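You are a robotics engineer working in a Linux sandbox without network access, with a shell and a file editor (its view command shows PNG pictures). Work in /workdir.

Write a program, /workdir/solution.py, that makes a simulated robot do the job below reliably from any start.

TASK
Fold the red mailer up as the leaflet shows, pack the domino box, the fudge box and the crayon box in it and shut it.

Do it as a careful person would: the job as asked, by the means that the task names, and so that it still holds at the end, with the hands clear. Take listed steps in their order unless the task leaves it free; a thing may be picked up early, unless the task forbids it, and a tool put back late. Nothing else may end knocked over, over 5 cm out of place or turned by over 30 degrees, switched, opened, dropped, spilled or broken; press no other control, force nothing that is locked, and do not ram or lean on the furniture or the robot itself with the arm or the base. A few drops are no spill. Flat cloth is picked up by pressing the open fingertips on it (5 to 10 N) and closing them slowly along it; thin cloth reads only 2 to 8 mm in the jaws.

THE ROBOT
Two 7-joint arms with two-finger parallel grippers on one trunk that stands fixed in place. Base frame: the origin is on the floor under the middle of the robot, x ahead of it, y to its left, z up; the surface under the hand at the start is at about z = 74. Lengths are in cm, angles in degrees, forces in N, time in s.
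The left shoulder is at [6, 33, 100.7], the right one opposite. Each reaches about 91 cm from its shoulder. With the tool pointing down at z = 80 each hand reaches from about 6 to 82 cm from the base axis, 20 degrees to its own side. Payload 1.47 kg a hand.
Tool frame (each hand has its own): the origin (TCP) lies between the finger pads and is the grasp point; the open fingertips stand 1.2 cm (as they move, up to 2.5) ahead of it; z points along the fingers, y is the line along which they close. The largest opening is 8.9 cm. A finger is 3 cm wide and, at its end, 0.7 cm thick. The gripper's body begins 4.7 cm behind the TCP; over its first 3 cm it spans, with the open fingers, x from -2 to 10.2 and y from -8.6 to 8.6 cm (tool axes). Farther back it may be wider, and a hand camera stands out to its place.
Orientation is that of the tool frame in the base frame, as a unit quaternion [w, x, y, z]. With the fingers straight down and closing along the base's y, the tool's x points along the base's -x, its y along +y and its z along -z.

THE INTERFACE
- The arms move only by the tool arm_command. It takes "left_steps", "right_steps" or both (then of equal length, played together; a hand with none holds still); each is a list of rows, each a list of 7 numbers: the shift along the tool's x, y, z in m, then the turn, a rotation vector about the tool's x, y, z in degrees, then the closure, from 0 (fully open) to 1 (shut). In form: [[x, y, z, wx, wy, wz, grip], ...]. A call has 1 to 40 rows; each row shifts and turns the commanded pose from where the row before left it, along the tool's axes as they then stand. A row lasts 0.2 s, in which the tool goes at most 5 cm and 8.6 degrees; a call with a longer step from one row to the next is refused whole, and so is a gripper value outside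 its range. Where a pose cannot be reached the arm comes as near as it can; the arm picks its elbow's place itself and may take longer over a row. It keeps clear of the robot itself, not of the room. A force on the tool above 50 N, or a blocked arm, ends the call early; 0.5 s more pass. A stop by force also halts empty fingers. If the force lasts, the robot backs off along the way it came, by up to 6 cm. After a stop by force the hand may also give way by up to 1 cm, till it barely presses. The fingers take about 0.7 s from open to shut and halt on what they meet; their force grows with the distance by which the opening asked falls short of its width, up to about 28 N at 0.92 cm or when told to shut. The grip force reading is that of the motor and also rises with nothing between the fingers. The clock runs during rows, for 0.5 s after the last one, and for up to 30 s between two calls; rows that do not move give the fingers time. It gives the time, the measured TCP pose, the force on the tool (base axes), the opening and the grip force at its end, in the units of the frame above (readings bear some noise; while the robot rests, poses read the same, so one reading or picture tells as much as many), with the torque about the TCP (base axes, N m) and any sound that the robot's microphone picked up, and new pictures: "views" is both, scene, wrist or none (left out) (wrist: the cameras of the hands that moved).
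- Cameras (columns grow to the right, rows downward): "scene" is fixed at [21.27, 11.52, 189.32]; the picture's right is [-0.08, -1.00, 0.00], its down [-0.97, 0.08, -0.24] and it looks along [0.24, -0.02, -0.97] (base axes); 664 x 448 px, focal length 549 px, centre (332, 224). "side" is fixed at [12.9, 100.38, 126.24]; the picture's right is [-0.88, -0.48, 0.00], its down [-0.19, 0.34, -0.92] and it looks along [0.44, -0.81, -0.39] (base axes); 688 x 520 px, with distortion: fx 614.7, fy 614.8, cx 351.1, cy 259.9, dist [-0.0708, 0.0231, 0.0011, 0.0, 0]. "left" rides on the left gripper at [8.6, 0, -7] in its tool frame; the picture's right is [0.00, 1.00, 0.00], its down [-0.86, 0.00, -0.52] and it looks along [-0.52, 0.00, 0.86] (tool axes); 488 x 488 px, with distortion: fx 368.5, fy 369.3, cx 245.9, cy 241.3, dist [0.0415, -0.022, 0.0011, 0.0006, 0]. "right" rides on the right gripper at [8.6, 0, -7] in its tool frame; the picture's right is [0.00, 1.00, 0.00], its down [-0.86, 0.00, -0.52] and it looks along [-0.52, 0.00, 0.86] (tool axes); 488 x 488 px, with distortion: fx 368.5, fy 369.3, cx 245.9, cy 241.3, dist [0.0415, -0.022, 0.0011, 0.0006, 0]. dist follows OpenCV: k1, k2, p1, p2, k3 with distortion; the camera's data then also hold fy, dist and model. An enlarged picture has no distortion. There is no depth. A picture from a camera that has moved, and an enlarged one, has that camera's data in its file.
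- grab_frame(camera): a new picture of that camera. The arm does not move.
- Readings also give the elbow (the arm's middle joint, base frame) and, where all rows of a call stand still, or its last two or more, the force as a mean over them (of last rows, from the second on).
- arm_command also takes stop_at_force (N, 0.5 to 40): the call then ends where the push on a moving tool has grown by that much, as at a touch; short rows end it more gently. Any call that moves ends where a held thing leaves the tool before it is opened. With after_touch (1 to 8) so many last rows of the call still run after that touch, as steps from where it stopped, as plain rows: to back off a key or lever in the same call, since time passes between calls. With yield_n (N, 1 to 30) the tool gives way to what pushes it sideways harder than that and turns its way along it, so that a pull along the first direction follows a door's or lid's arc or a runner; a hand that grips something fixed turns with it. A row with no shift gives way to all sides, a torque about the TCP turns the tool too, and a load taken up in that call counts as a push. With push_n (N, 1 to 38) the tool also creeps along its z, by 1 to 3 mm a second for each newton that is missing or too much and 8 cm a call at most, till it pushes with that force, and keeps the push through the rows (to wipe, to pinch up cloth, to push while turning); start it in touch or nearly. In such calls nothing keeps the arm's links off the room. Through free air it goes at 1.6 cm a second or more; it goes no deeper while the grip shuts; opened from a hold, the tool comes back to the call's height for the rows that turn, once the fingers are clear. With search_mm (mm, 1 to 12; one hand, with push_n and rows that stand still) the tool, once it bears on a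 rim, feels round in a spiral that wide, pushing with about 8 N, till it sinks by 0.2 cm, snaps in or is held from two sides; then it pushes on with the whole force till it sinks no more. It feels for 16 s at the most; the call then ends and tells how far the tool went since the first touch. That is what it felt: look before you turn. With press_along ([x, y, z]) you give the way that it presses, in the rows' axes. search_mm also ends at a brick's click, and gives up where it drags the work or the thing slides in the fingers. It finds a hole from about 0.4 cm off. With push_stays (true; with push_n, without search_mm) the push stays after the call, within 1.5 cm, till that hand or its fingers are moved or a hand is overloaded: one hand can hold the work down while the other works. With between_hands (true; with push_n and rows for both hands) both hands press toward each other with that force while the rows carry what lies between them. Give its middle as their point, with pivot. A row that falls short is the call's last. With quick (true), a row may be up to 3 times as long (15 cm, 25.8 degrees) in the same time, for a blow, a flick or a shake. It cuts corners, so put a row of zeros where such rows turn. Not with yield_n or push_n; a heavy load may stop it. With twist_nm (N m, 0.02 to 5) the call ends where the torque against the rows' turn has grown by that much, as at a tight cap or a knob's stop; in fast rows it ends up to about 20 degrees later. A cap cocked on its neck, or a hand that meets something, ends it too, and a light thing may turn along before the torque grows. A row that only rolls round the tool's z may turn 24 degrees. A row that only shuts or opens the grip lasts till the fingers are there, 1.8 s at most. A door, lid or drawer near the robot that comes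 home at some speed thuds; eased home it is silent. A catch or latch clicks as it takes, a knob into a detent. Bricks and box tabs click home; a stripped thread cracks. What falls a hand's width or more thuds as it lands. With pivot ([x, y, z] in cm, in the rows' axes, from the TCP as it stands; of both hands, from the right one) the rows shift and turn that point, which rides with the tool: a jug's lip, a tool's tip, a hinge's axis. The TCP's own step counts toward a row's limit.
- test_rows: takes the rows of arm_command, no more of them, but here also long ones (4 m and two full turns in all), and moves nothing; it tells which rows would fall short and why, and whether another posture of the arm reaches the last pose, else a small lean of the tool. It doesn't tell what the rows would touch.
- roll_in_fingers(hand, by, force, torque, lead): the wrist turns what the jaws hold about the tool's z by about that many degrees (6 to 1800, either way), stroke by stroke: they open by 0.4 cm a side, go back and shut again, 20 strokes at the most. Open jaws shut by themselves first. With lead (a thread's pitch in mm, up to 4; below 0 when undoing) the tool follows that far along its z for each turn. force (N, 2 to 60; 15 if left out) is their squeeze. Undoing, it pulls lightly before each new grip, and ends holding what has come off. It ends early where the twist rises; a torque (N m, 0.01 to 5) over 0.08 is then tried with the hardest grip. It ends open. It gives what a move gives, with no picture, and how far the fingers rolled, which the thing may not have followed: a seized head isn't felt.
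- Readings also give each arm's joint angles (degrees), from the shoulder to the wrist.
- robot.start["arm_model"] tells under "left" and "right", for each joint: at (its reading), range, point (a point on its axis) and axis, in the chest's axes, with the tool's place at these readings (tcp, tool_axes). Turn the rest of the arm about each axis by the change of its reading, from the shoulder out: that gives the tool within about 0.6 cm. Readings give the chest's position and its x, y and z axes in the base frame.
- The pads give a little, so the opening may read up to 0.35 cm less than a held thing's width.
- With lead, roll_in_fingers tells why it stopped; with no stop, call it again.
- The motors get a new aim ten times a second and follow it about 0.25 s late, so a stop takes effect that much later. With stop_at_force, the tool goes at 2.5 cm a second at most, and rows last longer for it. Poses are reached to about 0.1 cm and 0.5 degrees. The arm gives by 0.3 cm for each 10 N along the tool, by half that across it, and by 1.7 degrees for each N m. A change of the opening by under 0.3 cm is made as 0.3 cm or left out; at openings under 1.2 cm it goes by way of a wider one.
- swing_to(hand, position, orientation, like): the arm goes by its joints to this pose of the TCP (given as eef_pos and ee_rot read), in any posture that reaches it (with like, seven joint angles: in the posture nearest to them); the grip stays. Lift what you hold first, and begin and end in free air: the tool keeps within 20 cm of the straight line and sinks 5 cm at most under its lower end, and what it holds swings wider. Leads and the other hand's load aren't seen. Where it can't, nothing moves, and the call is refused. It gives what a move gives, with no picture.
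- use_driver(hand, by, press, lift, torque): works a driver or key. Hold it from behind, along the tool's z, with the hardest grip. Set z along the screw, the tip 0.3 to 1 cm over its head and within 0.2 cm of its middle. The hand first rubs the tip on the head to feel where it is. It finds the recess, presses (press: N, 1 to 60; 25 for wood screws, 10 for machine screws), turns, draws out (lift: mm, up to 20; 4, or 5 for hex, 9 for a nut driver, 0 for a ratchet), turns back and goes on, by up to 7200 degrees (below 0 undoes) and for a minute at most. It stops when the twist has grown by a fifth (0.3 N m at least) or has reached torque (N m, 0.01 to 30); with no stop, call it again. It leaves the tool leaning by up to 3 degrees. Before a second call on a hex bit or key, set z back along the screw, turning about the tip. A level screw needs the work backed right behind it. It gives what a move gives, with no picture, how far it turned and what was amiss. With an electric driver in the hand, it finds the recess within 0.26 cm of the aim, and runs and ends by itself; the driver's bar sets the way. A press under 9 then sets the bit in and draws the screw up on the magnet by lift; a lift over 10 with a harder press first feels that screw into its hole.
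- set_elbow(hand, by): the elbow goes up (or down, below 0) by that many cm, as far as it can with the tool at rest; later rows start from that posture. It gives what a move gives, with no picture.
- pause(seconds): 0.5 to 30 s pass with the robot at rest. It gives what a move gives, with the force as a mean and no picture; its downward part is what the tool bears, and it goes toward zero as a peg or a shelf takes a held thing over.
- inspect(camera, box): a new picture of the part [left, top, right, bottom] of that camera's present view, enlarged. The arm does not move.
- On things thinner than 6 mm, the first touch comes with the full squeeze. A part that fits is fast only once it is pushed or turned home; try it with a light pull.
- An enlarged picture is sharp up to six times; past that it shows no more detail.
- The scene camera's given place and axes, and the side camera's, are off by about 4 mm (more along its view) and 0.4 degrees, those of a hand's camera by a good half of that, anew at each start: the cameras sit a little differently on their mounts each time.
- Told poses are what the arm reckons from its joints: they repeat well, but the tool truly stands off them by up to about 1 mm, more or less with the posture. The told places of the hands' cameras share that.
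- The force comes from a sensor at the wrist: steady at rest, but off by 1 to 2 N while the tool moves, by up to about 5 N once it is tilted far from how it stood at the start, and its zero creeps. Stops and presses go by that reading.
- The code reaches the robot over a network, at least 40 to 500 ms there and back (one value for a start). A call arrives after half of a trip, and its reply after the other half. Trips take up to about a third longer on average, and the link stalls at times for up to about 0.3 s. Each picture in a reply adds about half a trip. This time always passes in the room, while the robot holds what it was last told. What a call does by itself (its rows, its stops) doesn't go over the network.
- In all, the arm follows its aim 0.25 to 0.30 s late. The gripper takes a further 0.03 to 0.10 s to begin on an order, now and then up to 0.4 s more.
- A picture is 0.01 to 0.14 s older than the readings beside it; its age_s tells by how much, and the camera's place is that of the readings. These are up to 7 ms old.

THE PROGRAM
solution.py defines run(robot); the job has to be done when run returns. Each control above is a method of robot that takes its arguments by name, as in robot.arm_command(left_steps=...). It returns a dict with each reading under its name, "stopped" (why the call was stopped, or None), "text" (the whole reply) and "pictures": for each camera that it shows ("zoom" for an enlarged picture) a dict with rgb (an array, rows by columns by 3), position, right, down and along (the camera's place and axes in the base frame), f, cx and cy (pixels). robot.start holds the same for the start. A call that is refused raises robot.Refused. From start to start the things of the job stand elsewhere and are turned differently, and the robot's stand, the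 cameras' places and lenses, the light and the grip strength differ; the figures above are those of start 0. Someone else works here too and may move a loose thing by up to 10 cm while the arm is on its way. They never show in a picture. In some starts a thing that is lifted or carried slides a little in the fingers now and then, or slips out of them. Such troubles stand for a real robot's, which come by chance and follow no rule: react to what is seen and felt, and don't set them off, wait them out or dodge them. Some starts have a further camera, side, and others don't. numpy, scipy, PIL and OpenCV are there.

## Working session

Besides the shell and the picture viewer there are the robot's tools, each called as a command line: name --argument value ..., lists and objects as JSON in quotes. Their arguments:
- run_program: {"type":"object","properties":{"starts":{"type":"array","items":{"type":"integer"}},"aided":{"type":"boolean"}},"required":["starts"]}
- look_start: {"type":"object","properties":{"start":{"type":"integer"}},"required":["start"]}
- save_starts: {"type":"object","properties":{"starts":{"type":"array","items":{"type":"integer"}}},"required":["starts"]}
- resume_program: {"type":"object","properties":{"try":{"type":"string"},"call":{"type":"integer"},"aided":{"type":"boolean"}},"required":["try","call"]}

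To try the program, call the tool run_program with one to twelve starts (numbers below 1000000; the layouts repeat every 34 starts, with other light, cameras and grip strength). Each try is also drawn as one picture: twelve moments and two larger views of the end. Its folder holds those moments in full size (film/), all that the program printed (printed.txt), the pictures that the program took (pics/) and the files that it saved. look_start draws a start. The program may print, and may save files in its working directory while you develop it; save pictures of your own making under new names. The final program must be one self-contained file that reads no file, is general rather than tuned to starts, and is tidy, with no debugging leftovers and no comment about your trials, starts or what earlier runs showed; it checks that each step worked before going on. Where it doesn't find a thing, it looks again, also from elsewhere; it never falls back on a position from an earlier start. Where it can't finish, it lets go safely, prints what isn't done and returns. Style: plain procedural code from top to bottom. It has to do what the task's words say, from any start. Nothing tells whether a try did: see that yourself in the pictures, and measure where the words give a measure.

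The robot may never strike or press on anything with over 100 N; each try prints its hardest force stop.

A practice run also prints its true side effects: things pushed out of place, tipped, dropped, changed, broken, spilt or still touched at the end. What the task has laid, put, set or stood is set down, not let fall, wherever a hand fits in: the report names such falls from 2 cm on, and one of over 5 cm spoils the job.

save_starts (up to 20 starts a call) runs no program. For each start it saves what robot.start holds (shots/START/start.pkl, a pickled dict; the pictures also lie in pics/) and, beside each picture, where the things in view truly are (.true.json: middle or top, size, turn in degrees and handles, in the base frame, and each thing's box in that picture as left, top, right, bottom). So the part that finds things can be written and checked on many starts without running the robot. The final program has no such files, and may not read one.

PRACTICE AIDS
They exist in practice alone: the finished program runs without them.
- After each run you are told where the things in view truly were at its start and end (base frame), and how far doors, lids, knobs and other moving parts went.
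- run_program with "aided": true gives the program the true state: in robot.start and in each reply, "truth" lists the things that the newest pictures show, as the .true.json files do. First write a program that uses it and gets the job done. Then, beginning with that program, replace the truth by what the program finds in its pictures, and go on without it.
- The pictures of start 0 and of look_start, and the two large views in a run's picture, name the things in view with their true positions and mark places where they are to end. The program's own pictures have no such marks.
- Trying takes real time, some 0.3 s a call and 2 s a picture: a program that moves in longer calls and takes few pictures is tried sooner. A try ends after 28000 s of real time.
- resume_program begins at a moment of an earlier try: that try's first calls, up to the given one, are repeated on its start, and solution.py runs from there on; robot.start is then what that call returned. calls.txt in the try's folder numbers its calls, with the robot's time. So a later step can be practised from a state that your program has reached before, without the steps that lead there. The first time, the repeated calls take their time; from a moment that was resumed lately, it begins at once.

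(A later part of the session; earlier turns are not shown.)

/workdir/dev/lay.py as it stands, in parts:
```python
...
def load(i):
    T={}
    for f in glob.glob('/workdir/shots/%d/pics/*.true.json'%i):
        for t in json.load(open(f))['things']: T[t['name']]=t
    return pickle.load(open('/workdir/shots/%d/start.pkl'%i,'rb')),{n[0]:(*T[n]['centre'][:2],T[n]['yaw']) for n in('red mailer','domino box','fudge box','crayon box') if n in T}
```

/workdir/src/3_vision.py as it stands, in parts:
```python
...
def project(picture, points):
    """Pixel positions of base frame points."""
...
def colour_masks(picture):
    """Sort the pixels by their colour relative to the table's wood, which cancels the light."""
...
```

```bash
cd /workdir && cat dev/lib1.py && cat dev/e6_pack.py && cat dev/e5_wings.py && cat dev/b.sh && cat dev/vtest.py && cat dev/lay.py && cat dev/mont.py
```

```text
import numpy as np, cv2, pickle, re
from scipy.spatial.transform import Rotation as Rot
np.set_printoptions(precision=1,suppress=True,linewidth=200)
S={}
NAME={-1:'left',1:'right'}
def cs(a): return np.cos(np.radians(a))
def sn(a): return np.sin(np.radians(a))
def rot(axis,deg): return Rot.from_euler(axis,deg,degrees=True).as_matrix()
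R0=np.array([[0,1,0],[1,0,0],[0,0,-1.]])
def tip_len(gap): return 5.5*sn(98.55-48.7*gap/8.88)-2.99
def mir(s,q): return np.array(q,float)*[s,1,1,s,1,s,1]
def ori(q): return rot('XYZ',[-q[4],q[3],q[5]])@R0
def W(p): return S['o']+S['M']@np.array(p,float)
def L(p): return (np.array(p,float)-S['o'])@S['M']
def tcp(q):
    R=S['M']@ori(q); return W(q[:3])-R[:,2]*tip_len(q[6]),R
def to_q(h,p,R,gap):
    a=Rot.from_matrix(S['M'].T@R@R0.T).as_euler('XYZ',degrees=True)
    near=S['roll'][h]-S['yaw']
    return np.r_[L(p+R[:,2]*tip_len(gap)),a[1],-a[0],near+(a[2]-near+180)%360-180,gap]
def measured(h):
    r=S['r'];q=r[NAME[h]+'_ee_rot']
    return np.array(r[NAME[h]+'_eef_pos'],float),Rot.from_quat([*q[1:],q[0]]).as_matrix()
def cur(h): return mir(h,to_q(h,*S['cmd'][h],S['gap'][h]))
def now(h): return mir(h,to_q(h,*measured(h),S['r'][NAME[h]+'_finger_gap']))
def force(h): return (np.array(S['r'][NAME[h]+'_wrist_force'])@S['M'])*[h,1,1]
def set_frame(x,y,yaw):
    S['o']=np.array([x,y,74.0]);S['yaw']=yaw;S['M']=rot('z',yaw)
def init(robot):
    S.update(robot=robot,r=robot.start,n=0,roll={1:90,-1:-270}); set_frame(0,0,-90)
    S['cmd']={h:measured(h) for h in NAME}; S['gap']={h:8.88 for h in NAME}
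def call(name,**kw):
    r=getattr(S['robot'],name)(**kw); S['n']+=1
    if 'left_eef_pos' in r: S['r']=r
    elif 'truth' in r: S['r']['truth']=r['truth']
    return r
def go(paths,v=3.0,w=8.0,**kw):
    """paths: {hand: pose or list of poses}, each in the hand's own-side coordinates"""
    paths={h:np.atleast_2d(np.array(p,float)) for h,p in paths.items()}
    pts={h:[cur(h)] for h in paths}
    for i in range(max(len(p) for p in paths.values())):
        d={h:p[min(i,len(p)-1)]-pts[h][-1] for h,p in paths.items()}
        n=max(1,*[int(np.ceil(max(np.linalg.norm(e[:3])/v,(np.abs(e[3:6]).sum())/w)-1e-6)) for e in d.values()])
        for h in paths: a=pts[h][-1];pts[h]+=[a+d[h]*k/n for k in range(1,n+1)]
    n=len(pts[h]);i0=1
    while i0<n:
        args={}
        for h in paths:
            rows=[]
            for q in pts[h][i0:i0+40]:
                q=mir(h,q);p0,Ra=S['cmd'][h];p,R=tcp(q)
                rows.append(np.r_[(p-p0)@Ra/100,Rot.from_matrix(Ra.T@R).as_rotvec(degrees=True),np.clip(1-q[6]/8.88,0,1)].tolist())
                S['cmd'][h]=(p,R);S['gap'][h]=q[6];S['roll'][h]=q[5]+S['yaw']
            args[NAME[h]+'_steps']=rows
        r=call('arm_command',**args,**kw)
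        extra=[l[:170] for l in r['text'].split('\n') if not l.startswith(('left','right','t:','chest','stops so'))]
        if extra: print('   >>',S['n'],extra)
        if 'out of reach' in r['text']: print([l for l in r['text'].split('\n') if 'reach' in l]);raise RuntimeError('reach')
        if r['stopped']:
            for h in paths: S['cmd'][h]=measured(h)
            if 'left the tool' in r['text']:
                i0+=int(re.search(r'stopped in row (\d+)',r['text']).group(1))-1;continue
            if 'stop_at_force' in kw: break
            st('STOP');raise RuntimeError('stopped')
        i0+=40
    return r
def sw(h,q,**kw):
    q=mir(h,q);q[6]=S['gap'][h];p,R=tcp(q);e=Rot.from_matrix(R).as_quat()
    call('swing_to',hand=NAME[h],position=p.tolist(),orientation=[e[3],*e[:3]],**kw)
    S['cmd'][h]=(p,R);S['roll'][h]=q[5]+S['yaw']
AB={'front wall':'F','back wall':'B','lid':'L','tuck flap':'T','right front ear':'rfe','left front ear':'lfe','right back ear':'rbe','left back ear':'lbe','right outer wall':'rO','right wall top':'rT','right inner wall':'rI','left outer wall':'lO','left wall top':'lT','left inner wall':'lI','right lid wing':'rW','left lid wing':'lW'}
def truth(): return {t['name']:t for t in S['r'].get('truth') or []}
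def angles():
    T=truth(); return {a:T['red mailer '+n]['now'] for n,a in AB.items() if 'red mailer '+n in T}
def st(tag='',hands=(-1,1),j=False):
    m=truth().get('red mailer');ms=''
    if m:
        d=L(m['centre'])-[0,0,.1];y=(m['yaw']-S['yaw']+180)%360-180
        if np.abs(d).max()>0.11 or abs(y)>0.7 or m['tilt']: ms='M%s %.0f t%s'%(d,y,m['tilt'])
    A=angles();old=S.setdefault('A',{})
    ch={k:v for k,v in A.items() if abs(v-old.get(k,0))>0.9};old.update(ch)
    print(S['n'],tag,*['|%s %s g%.1f F%s%s'%(NAME[h][0],now(h)[:3],now(h)[6],force(h),np.round(S['r'][NAME[h]+'_joint angles']).astype(int) if j else '') for h in hands],ms,' '.join('%s%.0f'%kv for kv in ch.items()))
def true_frame():
    T=truth();m=T['red mailer'];yaw=m['yaw']
    a,b=T.get('red mailer right outer wall'),T.get('red mailer left outer wall')
    if a and b:
        d=np.array(a['pivot'])-b['pivot'];yaw=np.degrees(np.arctan2(d[1],d[0]))
    set_frame(*m['centre'][:2],(yaw+270)%360-270)
def snap(cam='side',at=(0,0,8),rad=22):
    c=S['robot'].start['pictures'].get(cam) or S.get(cam)
    d=W(at)-c['position'];z=d@c['along']
    u=c['cx']+c['f']*(d@c['right'])/z;v=c['cy']+c['f']*(d@c['down'])/z;w=c['f']/z*rad
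    H,Wd=c['rgb'].shape[:2]
    r=call('inspect',camera=cam,box=[int(max(0,u-w)),int(max(0,v-w*.7)),int(min(Wd,u+w)),int(min(H,v+w*.7))])
    cv2.imwrite('s%03d_%s.png'%(S['n'],cam),r['pictures']['zoom']['rgb'][:,:,::-1])
def ck(name):
    d={k:v for k,v in S.items() if k not in('robot','r')}
    for c in ('scene','side'):
        if c in S['robot'].start['pictures']: d[c]=S['robot'].start['pictures'][c]
        if c in d: d[c]=dict(d[c],rgb=np.zeros(d[c]['rgb'].shape[:2]+(0,)))
    pickle.dump(d,open('ck_%s.pkl'%name,'wb')); print('CK',name,S['n'])
def restore(robot):
    import base64
    init(robot); S.update(pickle.loads(base64.b64decode(CK)))
def with_(q,**kw):
    q=np.array(q,float)
    for k,v in kw.items(): q['x y z lean pitch roll gap'.split().index(k)]=v
    return q
def up(h,d): return cur(h)+[0,0,d,0,0,0,0]
def pic(h):
    r=call('grab_frame',camera=NAME[h]);cv2.imwrite('s%03d_%s.png'%(S['n'],NAME[h]),r['pictures'][NAME[h]]['rgb'][:,:,::-1])
def zoom(h,at,rad):
    p,R=measured(h);d=(W(at)-p)@R-[8.6,0,-7];z=d@[-.52,0,.86];u=246+368*d[1]/z;v=241+368*(d@[-.86,0,-.52])/z;w=368*rad/z
    r=call('inspect',camera=NAME[h],box=[int(np.clip(c,0,488)) for c in(u-w,v-w,u+w,v+w)])
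    cv2.imwrite('s%03d_%s.png'%(S['n'],NAME[h]),r['pictures']['zoom']['rgb'][:,:,::-1])
def fine(tag,h=1):
    A=angles();c='lr'[h>0]
    print(S['n'],tag,now(h)[:3],'g%.2f'%now(h)[6],'G%.0f'%S['r'][NAME[h]+'_grasp_force'],force(h),[A.get(k) for k in(c+'O',c+'T',c+'I','F','B')])
def jaws(q,gap):
    q=np.array(q,float);return np.r_[q[:3]+ori(q)[:,2]*(tip_len(gap)-tip_len(q[6])),q[3:6],gap]
def pack(h,name,b,w,k):
    p=L([b[0],b[1],74]);a=(h*(b[2]-S['yaw'])+90)%180-90
    q=np.array([h*p[0],p[1],.6,0,0,90+a,w]);o=jaws(q,w+2.5)
    go({h:[with_(cur(h),x=22,z=26,lean=0,pitch=0),with_(o,z=26),with_(o,z=4)]});go({h:o},v=1);go({h:jaws(q,w-1)});st('grip',[h],j=1)
    D=np.array([0,-.1,10,0,0,90,w-1])
    go({h:[with_(cur(h),z=10),with_(D,x=20,y=-6),with_(D,y=-6),D]},v=2);st('over')
    go({h:with_(D,z=5+k*.8)},v=1);st('in')
    go({h:with_(D,z=.6+1.6*k)},v=.2,stop_at_force=5);st('down');snap(rad=14)
    go({h:jaws(cur(h),w+.4)});st('open');go({h:with_(cur(h),z=12)},v=1.5)
    go({h:[with_(D,y=-6,z=12,gap=w),with_(D,x=22,y=-6,z=14,gap=w)]});snap('scene');t=truth().get(name);print(t and (L(t['centre']),t['yaw'],t['tilt']))
def run(robot):
    restore(robot)
    let_go(-1);go({-1:[[20,-6,16,0,0,-90,4],[22,0,16,0,0,90,4]]});go({1:[22,5,28,0,0,90,4]});snap('scene');true_frame();st('free')
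    pack(1,'domino box',(45.7,-30,128),5.2,0)
    pack(-1,'fudge box',(57.9,43.7,-127),4.4,1)
    pack(1,'crayon box',(75.5,0,131),5,2);ck('o')
def bend_lid(h):
    def Q(l,t,r=3.4,gap=0): return [3,5.15-9.95*sn(l)-r*sn(l+t),7.47+9.95*cs(l)+r*cs(l+t),25,-l-t,90,gap]
    go({h:[[16,5,28,25,0,90,5],Q(0,0,10,5)]});go({h:Q(0,0,gap=5)},v=1.5);go({h:Q(0,0)});st('tuck',j=1)
    go({h:[Q(-85*u,105*u) for u in np.linspace(0,1,18)]},v=1);st('back');snap()
    go({h:[Q(-85*u,105*u) for u in np.linspace(1,.6,8)]},v=1);st('ret')
    go({h:Q(-51,63,gap=4)});go({h:Q(-51,63,12,4)});st('rel')
def run(robot):
    restore(robot)
    go({-1:[[20,-2,14,0,-14,180,4.5],[22,0,14,45,0,90,4.5]]})
    let_go(1);st('free');true_frame();go({1:[20,-2,14,0,-14,180,4.5]});grip_front(1);true_frame()
    fold_wing(-1);snap();let_go(1);go({1:[22,0,14,45,0,90,4.5]});true_frame()
    hold_front(-1);true_frame();fold_wing(1);ck('m');bend_lid(1);snap();ck('n')
#!/bin/bash
# b.sh exp.py [run ckname]
cd /workdir
cat dev/lib1.py dev/steps.py dev/$1 > solution.py
if [ -n "$2" ]; then echo "CK='$(base64 -w0 runs/$2*/ck_$3.pkl)'" >> solution.py; fi
python3 -m py_compile solution.py
import sys,time;sys.path.insert(0,'dev')
from lay import load
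for f in('1_model','2_motion','3_vision'): exec(open('src/%s.py'%f).read())
np.set_printoptions(precision=1,suppress=True,linewidth=200)
class Fake:
    def __init__(s,d): s.p=d['pictures']['scene']
    def grab_frame(s,camera): return {'pictures':{'scene':s.p}}
    def inspect(s,camera,box): return {'pictures':{'zoom':s.p}}
ims=[];V={}
for i in range(34):
    d,T=load(i);job.robot=Fake(d);job.folds={};job.scene_offset=np.zeros(3);t=time.time()
    try: v=survey(list(BOXES))
    except RuntimeError as e: print(i,e);continue
    V[i]=v
    e=v.mailer-T['r'];e[2]=wrapped(e[2])
    print(i,'%.1fs'%(time.time()-t),'edge %.1f'%v.edge,e,*[n[0]+str(np.r_[p[:2]-T[n[0]][:2]-e[:2],wrapped(2*(p[2]-T[n[0]][2]))/2]) for n,p in v.boxes.items()])
    m=from_above(job.scene,colour_masks(job.scene));im=np.dstack([m['table']*.6+m['blue']+m['glare'],m['table']*.6+m['green']+m['yellow']+m['glare'],m['table']*.6+m['red']+m['yellow']+m['glare']]).clip(0,1)*255
    im[v.clearance==0]=im[v.clearance==0]*.5+[70,0,40]
    ims.append(cv2.resize(np.uint8(im[::-1,::-1]),None,fx=.65,fy=.65,interpolation=cv2.INTER_AREA))
ims+=[ims[0]*0]*9
cv2.imwrite('tmp/m.png',np.vstack([np.hstack(ims[i*7:i*7+7]) for i in range(5)]))
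import pickle;pickle.dump(V,open('tmp/surveys.pkl','wb'))
import json,glob,pickle,numpy as np
def load(i):
    T={}
    for f in glob.glob('/workdir/shots/%d/pics/*.true.json'%i):
        for t in json.load(open(f))['things']: T[t['name']]=t
    return pickle.load(open('/workdir/shots/%d/start.pkl'%i,'rb')),{n[0]:(*T[n]['centre'][:2],T[n]['yaw']) for n in('red mailer','domino box','fudge box','crayon box') if n in T}
import sys,cv2,numpy as np
def mont(files,out,cols=2,w=None):
    ims=[cv2.imread(f) for f in files]
    if w: ims=[cv2.resize(i,(w,int(i.shape[0]*w/i.shape[1])),interpolation=cv2.INTER_AREA) for i in ims]
    H=max(i.shape[0] for i in ims);W=max(i.shape[1] for i in ims)
    rows=(len(ims)+cols-1)//cols
    M=np.zeros((rows*H,cols*W,3),np.uint8)
    for k,i in enumerate(ims):
        r,c=divmod(k,cols);M[r*H:r*H+i.shape[0],c*W:c*W+i.shape[1]]=i
        cv2.putText(M,files[k].split('/')[-1][:-4],(c*W+3,r*H+14),0,0.5,(0,0,0),3)
        cv2.putText(M,files[k].split('/')[-1][:-4],(c*W+3,r*H+14),0,0.5,(0,255,255),1)
    cv2.imwrite(out,M)
if __name__=='__main__':
    mont(sys.argv[3:],'tmp/m.png',int(sys.argv[1]),int(sys.argv[2]) or None)
```

```bash
cd /workdir && ls runs | tail -30 && ls runs/*017* && sed -n '/^def run/,$p' runs/*017*/solution.py; cat dev/chk.py; cat dev/kin.py; cat shots/30/pics/*scene.true.json | head -c 3000
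```

```text
012_start30
013_start30
014_start30
015_start30
016_start30
017_start30
018_start30
019_start30
020_start30
021_start30
022_start30
023_start30
024_start30
025_start30
026_start30
027_start30
028_start30
029_start30
030_start30
031_start30
032_start30
033_start30
034_start30
035_start30
036_start30
037_start30
038_start30
039_start30
040_start30
041_start30
calls.txt
ck_a.pkl
ck_b.pkl
ck_c.pkl
film
film.png
pics
printed.txt
s033_side.png
solution.py
def run(robot):
    init(robot); home(); true_frame()
    both=lambda q:{-1:q,1:q}
    go(both([[16,9,10,0,0,0,0],[14,7.5,1,0,0,0,0]]));go(both([14,7.5,0,0,0,0,0]),v=.4);st(j=1)
    set_frame(44.5,6,-90)
    go(both([13.4,6.9,0,0,0,0,0]),v=.7,w=3);st()
    go(both([[14,8,1,0,0,0,0],[16,8,8,0,0,0,0]]))
    true_frame();ck('a')
    raise_front();ck('b')
    prebend_back();overfold_front();ck('c')
    snap()
import sys; sys.path.insert(0,'/workdir/dev')
exec(open('/workdir/dev/lib1.py').read()); exec(open('/workdir/dev/model.py').read())
from kin import fk,ik
def gboxes(gap):
    g=gap/2;d=tip_len(0)-tip_len(gap);B={}
    for s in(1,-1):
        y=lambda a,b:sorted((s*a,s*b))
        B['f%d'%s]=[(-1.6,1.6),y(g,g+.6),(0,1.1)]
        B['f%d.'%s]=[(-1.6,1.6),y(g,g+1.25),(1.1,4.4)]
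        B['link%d'%s]=[(-1.6,1.6),y(g+.65,g+2.3),(4.4,5.4)]
        B['lnk%d'%s]=[(-1.6,1.6),y(g*.8+.8,g+3.3),(5.4,6.9)]
        th=48.7*gap/8.88;hh=6.1+5.5*cs(th-8.55)+2*sn(th)-3.5*cs(th)
        B['kn%d'%s]=[(-.8,.8),y(2,3.7+2*cs(th)+3.5*sn(th)+g*.2),(hh-1.5,hh+2)]
    B['body']=[(-2.7,2.7),(-4.5,4.5),(7.8-d,12-d)];B['body2']=[(-3.75,3.75),(-5,5),(12-d,20-d)];B['conn']=[(-6,-3),(-1.8,1.8),(11.3-d,15-d)]
    B['cam']=[(8,11.7),(-1.5,1.5),(9.2-d,12.7-d)];B['strut']=[(3.5,8),(-.8,.8),(12-d,15.6-d)];B['wrist']=[(-4.5,4.5),(-6.5,6.5),(18-d,33-d)]
    return {k:np.array(v,float) for k,v in B.items()}
def grid(poly):
    P=np.array(poly,np.float32);o=[a+(b-a)*t for a,b in zip(P,np.roll(P,-1,0)) for t in np.linspace(0,1,int(np.linalg.norm(b-a)/.25)+2)]
    o+=[(x,y) for x in np.arange(P[:,0].min(),P[:,0].max(),.4) for y in np.arange(P[:,1].min(),P[:,1].max(),.4) if cv2.pointPolygonTest(P,(float(x),float(y)),False)>0]
    return np.c_[np.array(o),np.zeros(len(o))]
G={n:grid(v[3]) for n,v in PANELS.items()}
def sd(P,b):
    d=np.abs(P-b.mean(1))-(b[:,1]-b[:,0])/2
    return np.linalg.norm(np.maximum(d,0),axis=1)+np.minimum(d.max(1),0)
def surf(b):
    g=np.stack(np.meshgrid(*[np.linspace(a,c,int((c-a)/1.5)+2) for a,c in b]),-1).reshape(-1,3)
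    return g[np.abs(sd(g,b))<1e-6]
def chk(poses,A,lim=.6,tag='',j=True,fingers=False):
    X=placed(A);out=[];T={}
    for h,q in poses.items():
        q=mir(h,q);T[h]=(ori(q)*[1,1,-1],q[:3],gboxes(q[6]))
    for h,(R,t,B) in T.items():
        for n in PANELS:
            P=(G[n]@X[n][0].T+X[n][1]-t)@R
            d=min((sd(P,b).min()-.15,k) for k,b in B.items() if fingers or k[0]!='f')
            if d[0]<lim: out.append('%s.%s-%s %.1f'%(NAME[h][0],d[1],n,d[0]))
        d=min(((surf(b)@R.T+t)[:,2].min(),k) for k,b in B.items() if k[0]!='f')
        if d[0]<lim+.3: out.append('%s.%s-table %.1f'%(NAME[h][0],d[1],d[0]))
    if len(T)==2:
        (R,t,B),(R2,t2,B2)=T[1],T[-1]
        d=min((sd((surf(b)@R.T+t-t2)@R2,b2).min(),k,k2) for k,b in B.items() for k2,b2 in B2.items())
        if d[0]<4: out.append('r.%s-l.%s %.1f'%(d[1],d[2],d[0]))
    if j:
        for h,q in poses.items():
            p,R=tcp(np.array(q,float));best=None
            for j7 in(-120,0,120):
                jj,e=ik(p,R,(25,15,0,110,-q[3],60,j7))
                if best is None or e<best[1]-.01: best=(jj,e)
            out.append('%s j%s e%.1f'%(NAME[h][0],np.round(best[0]).astype(int),best[1]))
    print(tag,'; '.join(out))
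set_frame(44,0,-90)

def sweep(h,path,As,other=None,lim=.8,tag='',skip=()):
    path=np.array(path,float);best={}
    if isinstance(As,dict): As=[As]*len(path)
    for i in range(len(path)-1):
        n=int(max(np.linalg.norm(path[i+1,:3]-path[i,:3])/.5,np.abs(path[i+1,3:6]-path[i,3:6]).max()/6))+2
        for u in np.linspace(0,1,n):
            q=mir(h,path[i]*(1-u)+path[i+1]*u);A={k:As[i].get(k,0)*(1-u)+As[i+1].get(k,0)*u for k in PANELS};X=placed(A)
            R,t,B=ori(q)*[1,1,-1],q[:3],gboxes(q[6])
            def note(n,d):
                if d[0]<best.get(n,(9,))[0]: best[n]=(d[0],d[1],i+u)
            for n in PANELS:
                P=(G[n]@X[n][0].T+X[n][1]-t)@R
                note(n,min((sd(P,b).min()-.15,k) for k,b in B.items() if not(n in skip and k[0]=='f')))
            C={k:np.array(np.meshgrid(*b)).reshape(3,-1).T@R.T+t for k,b in B.items()}
            note('table',min((c[:,2].min()-1.2,k) for k,c in C.items() if k[0]!='f'))
            if other is not None:
                o=mir(-h,other);R2,t2,B2=ori(o)*[1,1,-1],o[:3],gboxes(o[6])
                note('other',min((sd((surf(b)@R.T+t-t2)@R2,b2).min()-2,k+'/'+k2) for k,b in B.items() if k[0] in'bcwk' for k2,b2 in B2.items() if k2[0] in 'bcwk'))
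    print(tag,'; '.join('%s-%s %.1f@%.1f'%(n,v[1],v[0],v[2]) for n,v in best.items() if v[0]<lim))
import pickle,numpy as np
from scipy.spatial.transform import Rotation as Rot
from scipy.optimize import least_squares
AM=pickle.load(open('/workdir/shots/0/start.pkl','rb'))['arm_model']['right']
def fk(j):
    R=np.eye(3);t=np.zeros(3);P=[]
    for k in range(7):
        p=np.array(AM['point'][k]);a=np.array(AM['axis'][k]);a=a/np.linalg.norm(a)
        P.append(R@p+t+[0,0,100.7])
        Q=Rot.from_rotvec(a*np.radians(j[k]-AM['at'][k])).as_matrix()
        t=t+R@(p-Q@p);R=R@Q
    return R@np.array(AM['tcp'])+t+[0,0,100.7],R@np.array(AM['tool_axes']).T,np.array(P)
def ik(p,R,j0=(30,10,0,110,0,60,0),wt=.01):
    rg=np.array(AM['range']);j0=np.array(j0,float)
    def f(j):
        a,B,_=fk(j);return np.r_[a-p,Rot.from_matrix(B.T@R).as_rotvec()*30,(j-j0)*wt*[1,1,1,1,1,1,.2]]
    s=least_squares(f,j0,bounds=(rg[:,0],rg[:,1]));j0=s.x;wt=1e-4;s=least_squares(f,j0,bounds=(rg[:,0],rg[:,1]))
    return s.x,np.linalg.norm(s.fun[:6])
{"time_s": 0.0, "things": [{"name": "red mailer", "centre": [50.0, 9.2, 74.1], "size": [16.6, 10.3, 0.3], "yaw": -76.0, "tilt": 0, "foot_top_z": [74.0, 74.3], "box": [274, 203, 359, 263]}, {"name": "domino box", "centre": [45.7, -30.0, 74.8], "size": [11.5, 5.2, 1.6], "yaw": 128.0, "tilt": 0, "foot_top_z": [74.0, 75.6], "box": [473, 238, 533, 290]}, {"name": "red mailer inside", "top": [50.4, 9.3, 74.3], "size": [12.2, 7.6], "yaw": -76.0}, {"name": "fudge box", "centre": [57.9, 43.7, 74.8], "size": [10.5, 4.4, 1.6], "yaw": -127.0, "tilt": 0, "foot_top_z": [74.0, 75.6]}, {"name": "crayon box", "centre": [69.4, -9.2, 74.8], "size": [9.5, 5.0, 1.6], "yaw": 143.0, "tilt": 0, "foot_top_z": [74.0, 75.6], "box": [384, 130, 429, 173]}, {"name": "red mailer left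 wall top", "centre": [46.1, 24.7, 74.1], "moves": "turns", "axis": [0.97, 0.24, 0.0], "pivot": [46.2, 24.4, 74.1], "now": 0.0, "shut_open": [90.0, 0.0], "box": [237, 223, 246, 268]}, {"name": "red mailer left inner wall", "centre": [45.2, 28.5, 74.1], "handles": [[44.5, 31.3, 74.1]], "moves": "turns", "axis": [0.97, 0.24, 0.0], "pivot": [46.0, 25.1, 74.1], "now": 0.0, "shut_open": [90.0, 0.0], "box": [204, 224, 243, 273]}, {"name": "red mailer left outer wall", "centre": [47.1, 20.9, 74.1], "moves": "turns", "axis": [0.97, 0.24, 0.0], "pivot": [48.0, 17.3, 74.1], "now": -0.0, "shut_open": [90.0, 0.0], "box": [240, 216, 281, 270]}, {"name": "red mailer left back ear", "centre": [55.9, 21.3, 74.1], "handles": [[55.1, 22.8, 74.1]], "moves": "turns", "axis": [0.97, 0.24, 0.0], "pivot": [56.7, 19.2, 74.1], "now": 0.0, "shut_open": [90.0, 0.0], "box": [250, 185, 275, 218]}, {"name": "red mailer left front ear", "centre": [39.1, 17.1, 74.1], "handles": [[39.1, 18.8, 74.1]], "moves": "turns", "axis": [0.97, 0.24, 0.0], "pivot": [39.5, 14.8, 74.1], "now": -0.0, "shut_open": [90.0, 0.0], "box": [261, 264, 288, 297]}, {"name": "red mailer right inner wall", "centre": [54.9, -10.0, 74.1], "handles": [[55.6, -12.8, 74.1]], "moves": "turns", "axis": [-0.97, -0.24, 0.0], "pivot": [54.0, -6.6, 74.1], "now": 0.0, "shut_open": [90.0, 0.0], "box": [387, 197, 429, 241]}, {"name": "red mailer right wall top", "centre": [53.9, -6.3, 74.1], "moves": "turns", "axis": [-0.97, -0.24, 0.0], "pivot": [53.9, -5.9, 74.1], "now": 0.0, "shut_open": [90.0, 0.0], "box": [384, 198, 396, 242]}, {"name": "red mailer right front ear", "centre": [44.2, -2.8, 74.1], "handles": [[44.9, -4.4, 74.1]], "moves": "turns", "axis": [-0.97, -0.24, 0.0], "pivot": [43.4, -0.7, 74.1], "now": -0.0, "shut_open": [90.0, 0.0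], "box": [358, 247, 385, 282]}, {"name": "red mailer right outer wall", "centre": [53.0, -2.4, 74.1], "moves": "turns", "axis": [-0.97, -0.24, 0.0], "pivot": [52.1, 1.2, 74.1], "now": -0.0, "shut_open": [90.0, 0.0], "box": [350, 197, 394, 249]}, {"name": "red mailer left lid wing", "centre": [64.4, 23.1, 74.1], "handles": [[64.6, 26.1, 74.1]], "moves": "turns", "axis": [0.97, 0.24, 0.0], "pivot": [65.0, 20.4, 74.1], "now": 0.0, "sh
```

```bash
cd /workdir && python3 dev/vtest.py 2>&1 | cut -c1-150 && python3 - <<'E'
import sys;sys.path.insert(0,'dev')
from lay import load
for i in range(34):
    d,T=load(i);print(i,{k:tuple(round(x) for x in v) for k,v in T.items()})
E
```

```text
0 1.4s edge 23.9 [-0.9 -1.1 -0.9] d[-0.2  0.1 -0.8] f[ 0.5 -0.6  3. ] c[-0.2  0.1  1.1]
1 1.2s edge 23.8 [-0.7 -0.4  0. ] d[ 0.  -0.4 -0.3] f[0.2 0.6 0.3] c[ 0.1 -0.1 -1.5]
2 1.2s edge 57.1 [-1.3  0.6 -0.6] f[-0.4  0.   0.4] c[-0.1  0.1 -0.2]
3 1.2s edge 38.8 [-0.6  0.3  0.1] d[ 0.2 -0.1  1.3] f[-0.1  0.6 -0.4] c[0.1 0.1 0.6]
4 1.2s edge 29.5 [ 0.   0.4 -0.1] d[ 0.1  0.  -0.2] c[0.  0.2 0.3]
5 1.2s edge 34.1 [-0.3  0.4  0.7] d[-0.6  0.1 -0. ] f[-0.6  0.1 -6.3] c[0.  0.1 0.6]
6 1.3s edge 29.6 [-0.2 -0.2 -0.6] d[-0.1 -0.3 -3. ] c[ 0.   0.  -1.4]
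7 1.3s edge 39.0 [-0.9 -0.4  0.3] d[ 0.3 -0.1  1.2] f[ 0.1  0.1 -0.3] c[ 0.1  0.  -0. ]
8 1.3s edge 28.7 [-1.1 -0.9 -0.2] d[ 0.5 -1.  -2.4] f[-0.3  0.6  0.7] c[-0.3 -0.2  5.7]
9 1.3s edge 34.6 [-0.1 -0.3  0.6] d[ 0.4 -0.1 -0.6] f[-0.1 -0.1  0.6] c[ 0.3 -0.  -0.2]
10 1.3s edge 39.3 [-0.7 -0.6  0.3] d[0.  0.1 0.2] f[-0.3  0.3  2.6] c[0.1 0.2 1. ]
11 1.3s edge 50.7 [-1.1  0.4  0.1] d[ 0.1 -0.  -0.4] f[-0.3  0.  -1.3] c[0.  0.1 0.3]
12 1.2s edge 30.1 [ 0.2 -0.8  0.1] d[ 0.3 -0.1  0.2] f[-0.   0.5 -0.7] c[ 0.1  0.1 -1.5]
13 1.2s edge 45.2 [ 0.3 -0.6 -0.4] f[ 0.1  0.4 -0.5] c[-0.  -0.1  0.1]
14 1.2s edge 34.8 [ 0.3 -0.5 -0.2] f[ 0.2 -0.   3. ] c[-0.1  0.  -0.3]
15 1.2s edge 25.4 [ 1.   0.4 -0.2] d[-0.4 -0.2  1.5] f[-0.4 -0.   1.1] c[-0.1 -0.3  0.1]
16 1.2s edge 28.8 [-0.5 -0.3  0.1] d[-0.2 -0.4  0.2] f[  6.6 -67.7  36. ] c[-0.1 -0.   1.4]
17 1.2s edge 46.9 [ 0.1 -0.1  0.4] d[ 0.5 -0.1 -1.6] f[-0.3  0.2 -2.3] c[0.2 0.  0.9]
18 1.2s edge 25.8 [1.2 0.2 0.4] d[ 0.1 -0.1 -1.3] f[-1.6  0.7 -4. ] c[0.2 0.  0.5]
19 1.2s edge 29.7 [-0.3  0.5 -0.5] d[-0.1  0.  -0.8] f[-0.3 -0.2 -0.3] c[-0.2  0.1  0.5]
20 1.3s edge 29.9 [ 0.3 -0.3 -0.1] d[-0.5 -0.4 -1.5] c[-0.1 -0.3  1.6]
21 1.3s edge 33.8 [-0.7  0.2 -0. ] d[0.  0.1 0.8] f[ 0.3  0.3 -0.7] c[-0.1  0.2  1. ]
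22 1.2s edge 29.3 [0.1 0.1 1. ] d[0.6 0.  1. ] f[-0.2  0.4  1.3] c[0.3 0.1 0.6]
23 1.4s edge 29.8 [0.1 0.3 0.5] d[ 0.  -0.   0.5] f[-0.1 -0.4  1.9] c[-0.1  0.1  0.9]
24 1.2s edge 29.2 [-0.2 -0.6  0.1] d[ 0.1 -0.1 -0.6] f[-0.6  0.1 -5. ] c[ 0.2  0.4 -0.3]
25 1.2s edge 39.9 [0.2 0.2 0.1] d[0.2 0.1 0.9] f[-0.  -0.  -0.8] c[-0.1  0.2 -0.2]
26 1.2s edge 33.9 [-1.  -0.6 -0.3] f[0.1 0.  0.6] c[-0.1  0.  -0. ]
27 1.3s edge 34.6 [-0.4  1.  -0.9] d[ 0.2 -0.1 -1.8] f[ 0.3 -0.1  4. ] c[-0.1 -0.1  0.8]
28 1.3s edge 29.4 [0.  0.2 0.5] d[ 0.2 -0.1  0.4] f[ 1.1  0.2 10. ] c[ 18.9  37.4 -89. ]
29 1.2s edge 29.4 [ 0.3 -0.8  0.7] d[25.4 12.4 41. ]
30 1.2s edge 35.5 [ 1.1 -0.2  0.5] d[ 0.1 -0.1  0.8] c[ 0.1  0.2 -0.9]
31 1.2s edge 25.6 [ 1.  -1.1  0.2] d[ 0.1 -0.5  0.5] f[0.1 0.3 2.9] c[ 0.1 -0.2 -0.3]
32 1.2s edge 34.4 [-0.3  0.5  0.5] c[0.1 0.1 0.2]
33 1.2s edge 30.8 [ 1.2 -0.4 -0.2] d[-0.4  0.1 -0.5] c[-0.3  0.1 -2.6]
0 {'r': (47, 10, 149), 'd': (40, -31, 0), 'f': (62, 35, 137), 'c': (60, -17, -141)}
1 {'r': (38, 6, -86), 'd': (59, -34, 57), 'f': (52, 36, -50), 'c': (58, -18, 158)}
2 {'r': (53, 13, -112), 'd': (47, -20, 16), 'f': (74, 31, -146), 'c': (75, -22, -13)}
3 {'r': (51, 12, -128), 'd': (59, -17, -86), 'f': (68, 41, 11), 'c': (83, -9, -121)}
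4 {'r': (47, -1, 145), 'd': (63, -40, -40), 'f': (43, 31, 90), 'c': (40, -35, 121)}
5 {'r': (56, 6, 51), 'd': (48, -28, 165), 'f': (49, 39, 65), 'c': (78, -16, -7)}
6 {'r': (48, 8, -173), 'd': (37, -28, 163), 'f': (63, 40, -162), 'c': (71, -17, 61)}
7 {'r': (58, -12, -112), 'd': (55, -49, 85), 'f': (76, 20, -169), 'c': (64, -38, 85)}
8 {'r': (50, 11, -127), 'd': (40, -27, -20), 'f': (46, 43, 2), 'c': (63, -20, 34)}
9 {'r': (48, 2, -69), 'd': (75, -37, 136), 'f': (59, 34, -32), 'c': (76, -23, 89)}
10 {'r': (55, 8, -87), 'd': (73, -34, 5), 'f': (70, 32, -129), 'c': (85, -10, -89)}
11 {'r': (58, 16, -87), 'd': (69, -21, 153), 'f': (69, 34, -34), 'c': (75, -4, -3)}
12 {'r': (39, 9, -77), 'd': (63, -9, -8), 'f': (59, 36, 5), 'c': (66, -25, 177)}
13 {'r': (56, 0, -109), 'd': (56, -30, -137), 'f': (79, 25, 32), 'c': (81, -35, 108)}
14 {'r': (57, 15, -86), 'd': (53, -20, -50), 'f': (70, 33, 17), 'c': (78, -14, 155)}
15 {'r': (53, 2, -29), 'd': (38, -16, 74), 'f': (41, 55, 73), 'c': (61, -28, -121)}
16 {'r': (44, 20, -78), 'd': (46, -10, -137), 'f': (67, 38, -136), 'c': (48, -24, -4)}
17 {'r': (45, 6, 143), 'd': (49, -34, 4), 'f': (65, 32, -178), 'c': (71, -19, -96)}
18 {'r': (44, 12, 56), 'd': (32, -15, 107), 'f': (42, 46, 154), 'c': (41, -14, 97)}
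19 {'r': (58, 7, -90), 'd': (57, -23, -127), 'f': (60, 40, -73), 'c': (74, -17, 117)}
20 {'r': (42, 8, -122), 'd': (44, -27, 73), 'f': (62, 34, -10), 'c': (66, -20, -124)}
21 {'r': (64, 19, 179), 'd': (44, -15, -47), 'f': (66, 45, -3), 'c': (68, -24, -154)}
22 {'r': (46, 8, 65), 'd': (52, -22, -55), 'f': (54, 45, -141), 'c': (69, -16, 29)}
23 {'r': (40, 29, -95), 'd': (46, -7, -95), 'f': (62, 52, -55), 'c': (54, 4, -4)}
24 {'r': (47, 7, -61), 'd': (57, -22, -175), 'f': (50, 48, -47), 'c': (77, -6, 115)}
25 {'r': (54, 6, -120), 'd': (60, -27, -37), 'f': (68, 38, -15), 'c': (86, -12, 49)}
26 {'r': (54, -10, 23), 'd': (54, -29, -156), 'f': (67, 46, -49), 'c': (82, -10, 14)}
27 {'r': (56, 8, -88), 'd': (54, -32, -5), 'f': (67, 36, -144), 'c': (71, -13, -159)}
28 {'r': (49, 4, -6), 'd': (38, -20, -12), 'f': (41, 48, 40), 'c': (55, -18, -1)}
29 {'r': (41, 10, -128), 'd': (55, -26, 39), 'f': (51, 44, 14), 'c': (80, -17, 100)}
30 {'r': (50, 9, -76), 'd': (46, -30, 128), 'f': (58, 44, -127), 'c': (69, -9, 143)}
31 {'r': (43, -1, -109), 'd': (39, -30, -99), 'f': (50, 32, 96), 'c': (53, -33, 62)}
32 {'r': (43, 6, -79), 'd': (49, -27, -147), 'f': (56, 49, 7), 'c': (70, -12, -10)}
33 {'r': (57, 1, -100), 'd': (57, -42, 13), 'f': (56, 38, 2), 'c': (39, -22, -23)}
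```

View /workdir/tmp/m.png

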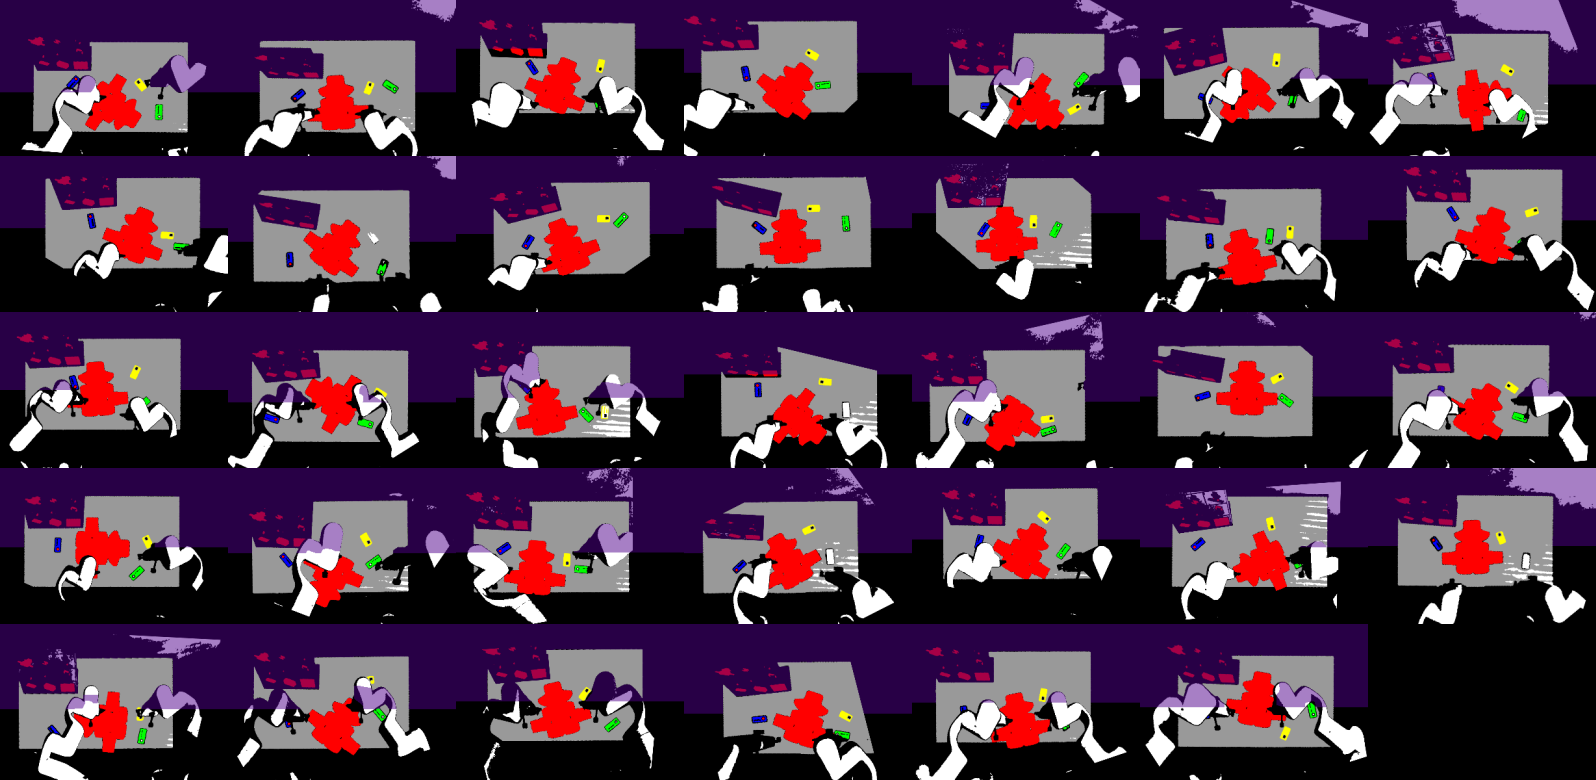

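```bash
cd /workdir && python3 - <<'E'
import sys;sys.path.insert(0,'dev')
from lay import load
for f in('1_model','2_motion','3_vision'): exec(open('src/%s.py'%f).read())
np.set_printoptions(precision=2,suppress=True,linewidth=200)
ims=[]
for i in (8,11,16,17,22,24,26,27):
    d,T=load(i);p=d['pictures']['scene']
    rgb = cv2.GaussianBlur(p["rgb"].astype(np.float32), (0, 0), 0.9) + 4
    warm, gold = np.log(rgb[..., 0] / rgb[..., 1]), np.log(rgb[..., 1] / rgb[..., 2])
    wood = (warm > 0.05) & (warm < 0.42) & (gold > 0.14) & (gold < 0.6) & (rgb[..., 1] > 60)
    print(i,'wood',np.median(rgb[wood],0),np.median(warm[wood]).round(2),np.median(gold[wood]).round(2))
    m=colour_masks(p)
    g=m['glare']&(gold>0.05)
    if g.sum(): print('   sheen',np.percentile(rgb[g][:,1],[10,50,99]),np.percentile(warm[g],[2,50,90]),np.percentile(gold[g],[2,50,90]))
    for n in 'dc':
        u,v=project(p,np.array([*T[n][:2],75.6])).round().astype(int);print('   ',n,np.median(rgb[v-5:v+6,u-5:u+6].reshape(-1,3),0))
    u,v=project(p,np.array([58,-28,74.])).round().astype(int)
    ims.append(cv2.getRectSubPix(p['rgb'],(380,330),(float(u),float(v)))[:,:,::-1])
cv2.imwrite('tmp/m.png',np.vstack([np.hstack(ims[:4]),np.hstack(ims[4:])]))
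E
```

```text
8 wood [172.73 144.87 110.43] 0.17 0.27
   sheen [208.63 222.3  255.56] [0.01 0.08 0.12] [0.05 0.22 0.32]
    d [122.84 148.63 132.3 ]
    c [238.49 213.55 162.27]
11 wood [193.5  162.01 120.28] 0.18 0.29
   sheen [205.81 209.85 225.31] [0.05 0.15 0.15] [0.09 0.23 0.25]
    d [ 98.46 140.42 114.84]
    c [223.02 181.55  76.23]
16 wood [194.11 163.9  130.92] 0.17 0.22
   sheen [206.67 213.7  229.02] [0.09 0.14 0.15] [0.1  0.16 0.19]
    d [ 92.44 141.4  121.22]
    c [239.14 208.07  93.73]
17 wood [184.47 155.07 124.29] 0.17 0.22
   sheen [206.07 210.35 224.49] [0.09 0.12 0.13] [0.08 0.14 0.16]
    d [258.27 258.44 258.44]
    c [210.07 168.64  59.27]
22 wood [189.07 162.09 123.56] 0.15 0.26
   sheen [205.58 209.64 228.82] [0.03 0.12 0.13] [0.06 0.21 0.22]
    d [104.68 150.16 130.19]
    c [221.39 185.19  76.79]
24 wood [187.22 163.02 130.55] 0.13 0.22
   sheen [205.68 208.41 218.74] [0.07 0.1  0.1 ] [0.09 0.15 0.17]
    d [256.37 258.75 258.67]
    c [208.16 175.47  78.72]
26 wood [204.36 174.69 133.85] 0.16 0.26
   sheen [218.88 221.07 235.72] [0.06 0.13 0.14] [0.09 0.21 0.23]
    d [150.46 141.89 142.57]
    c [238.26 196.69  70.62]
27 wood [209.02 167.1  121.95] 0.22 0.31
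   sheen [209.47 212.29 238.81] [-0.01  0.16  0.19] [0.05 0.21 0.25]
    d [251.18 255.95 247.56]
    c [240.79 188.04  80.76]
```

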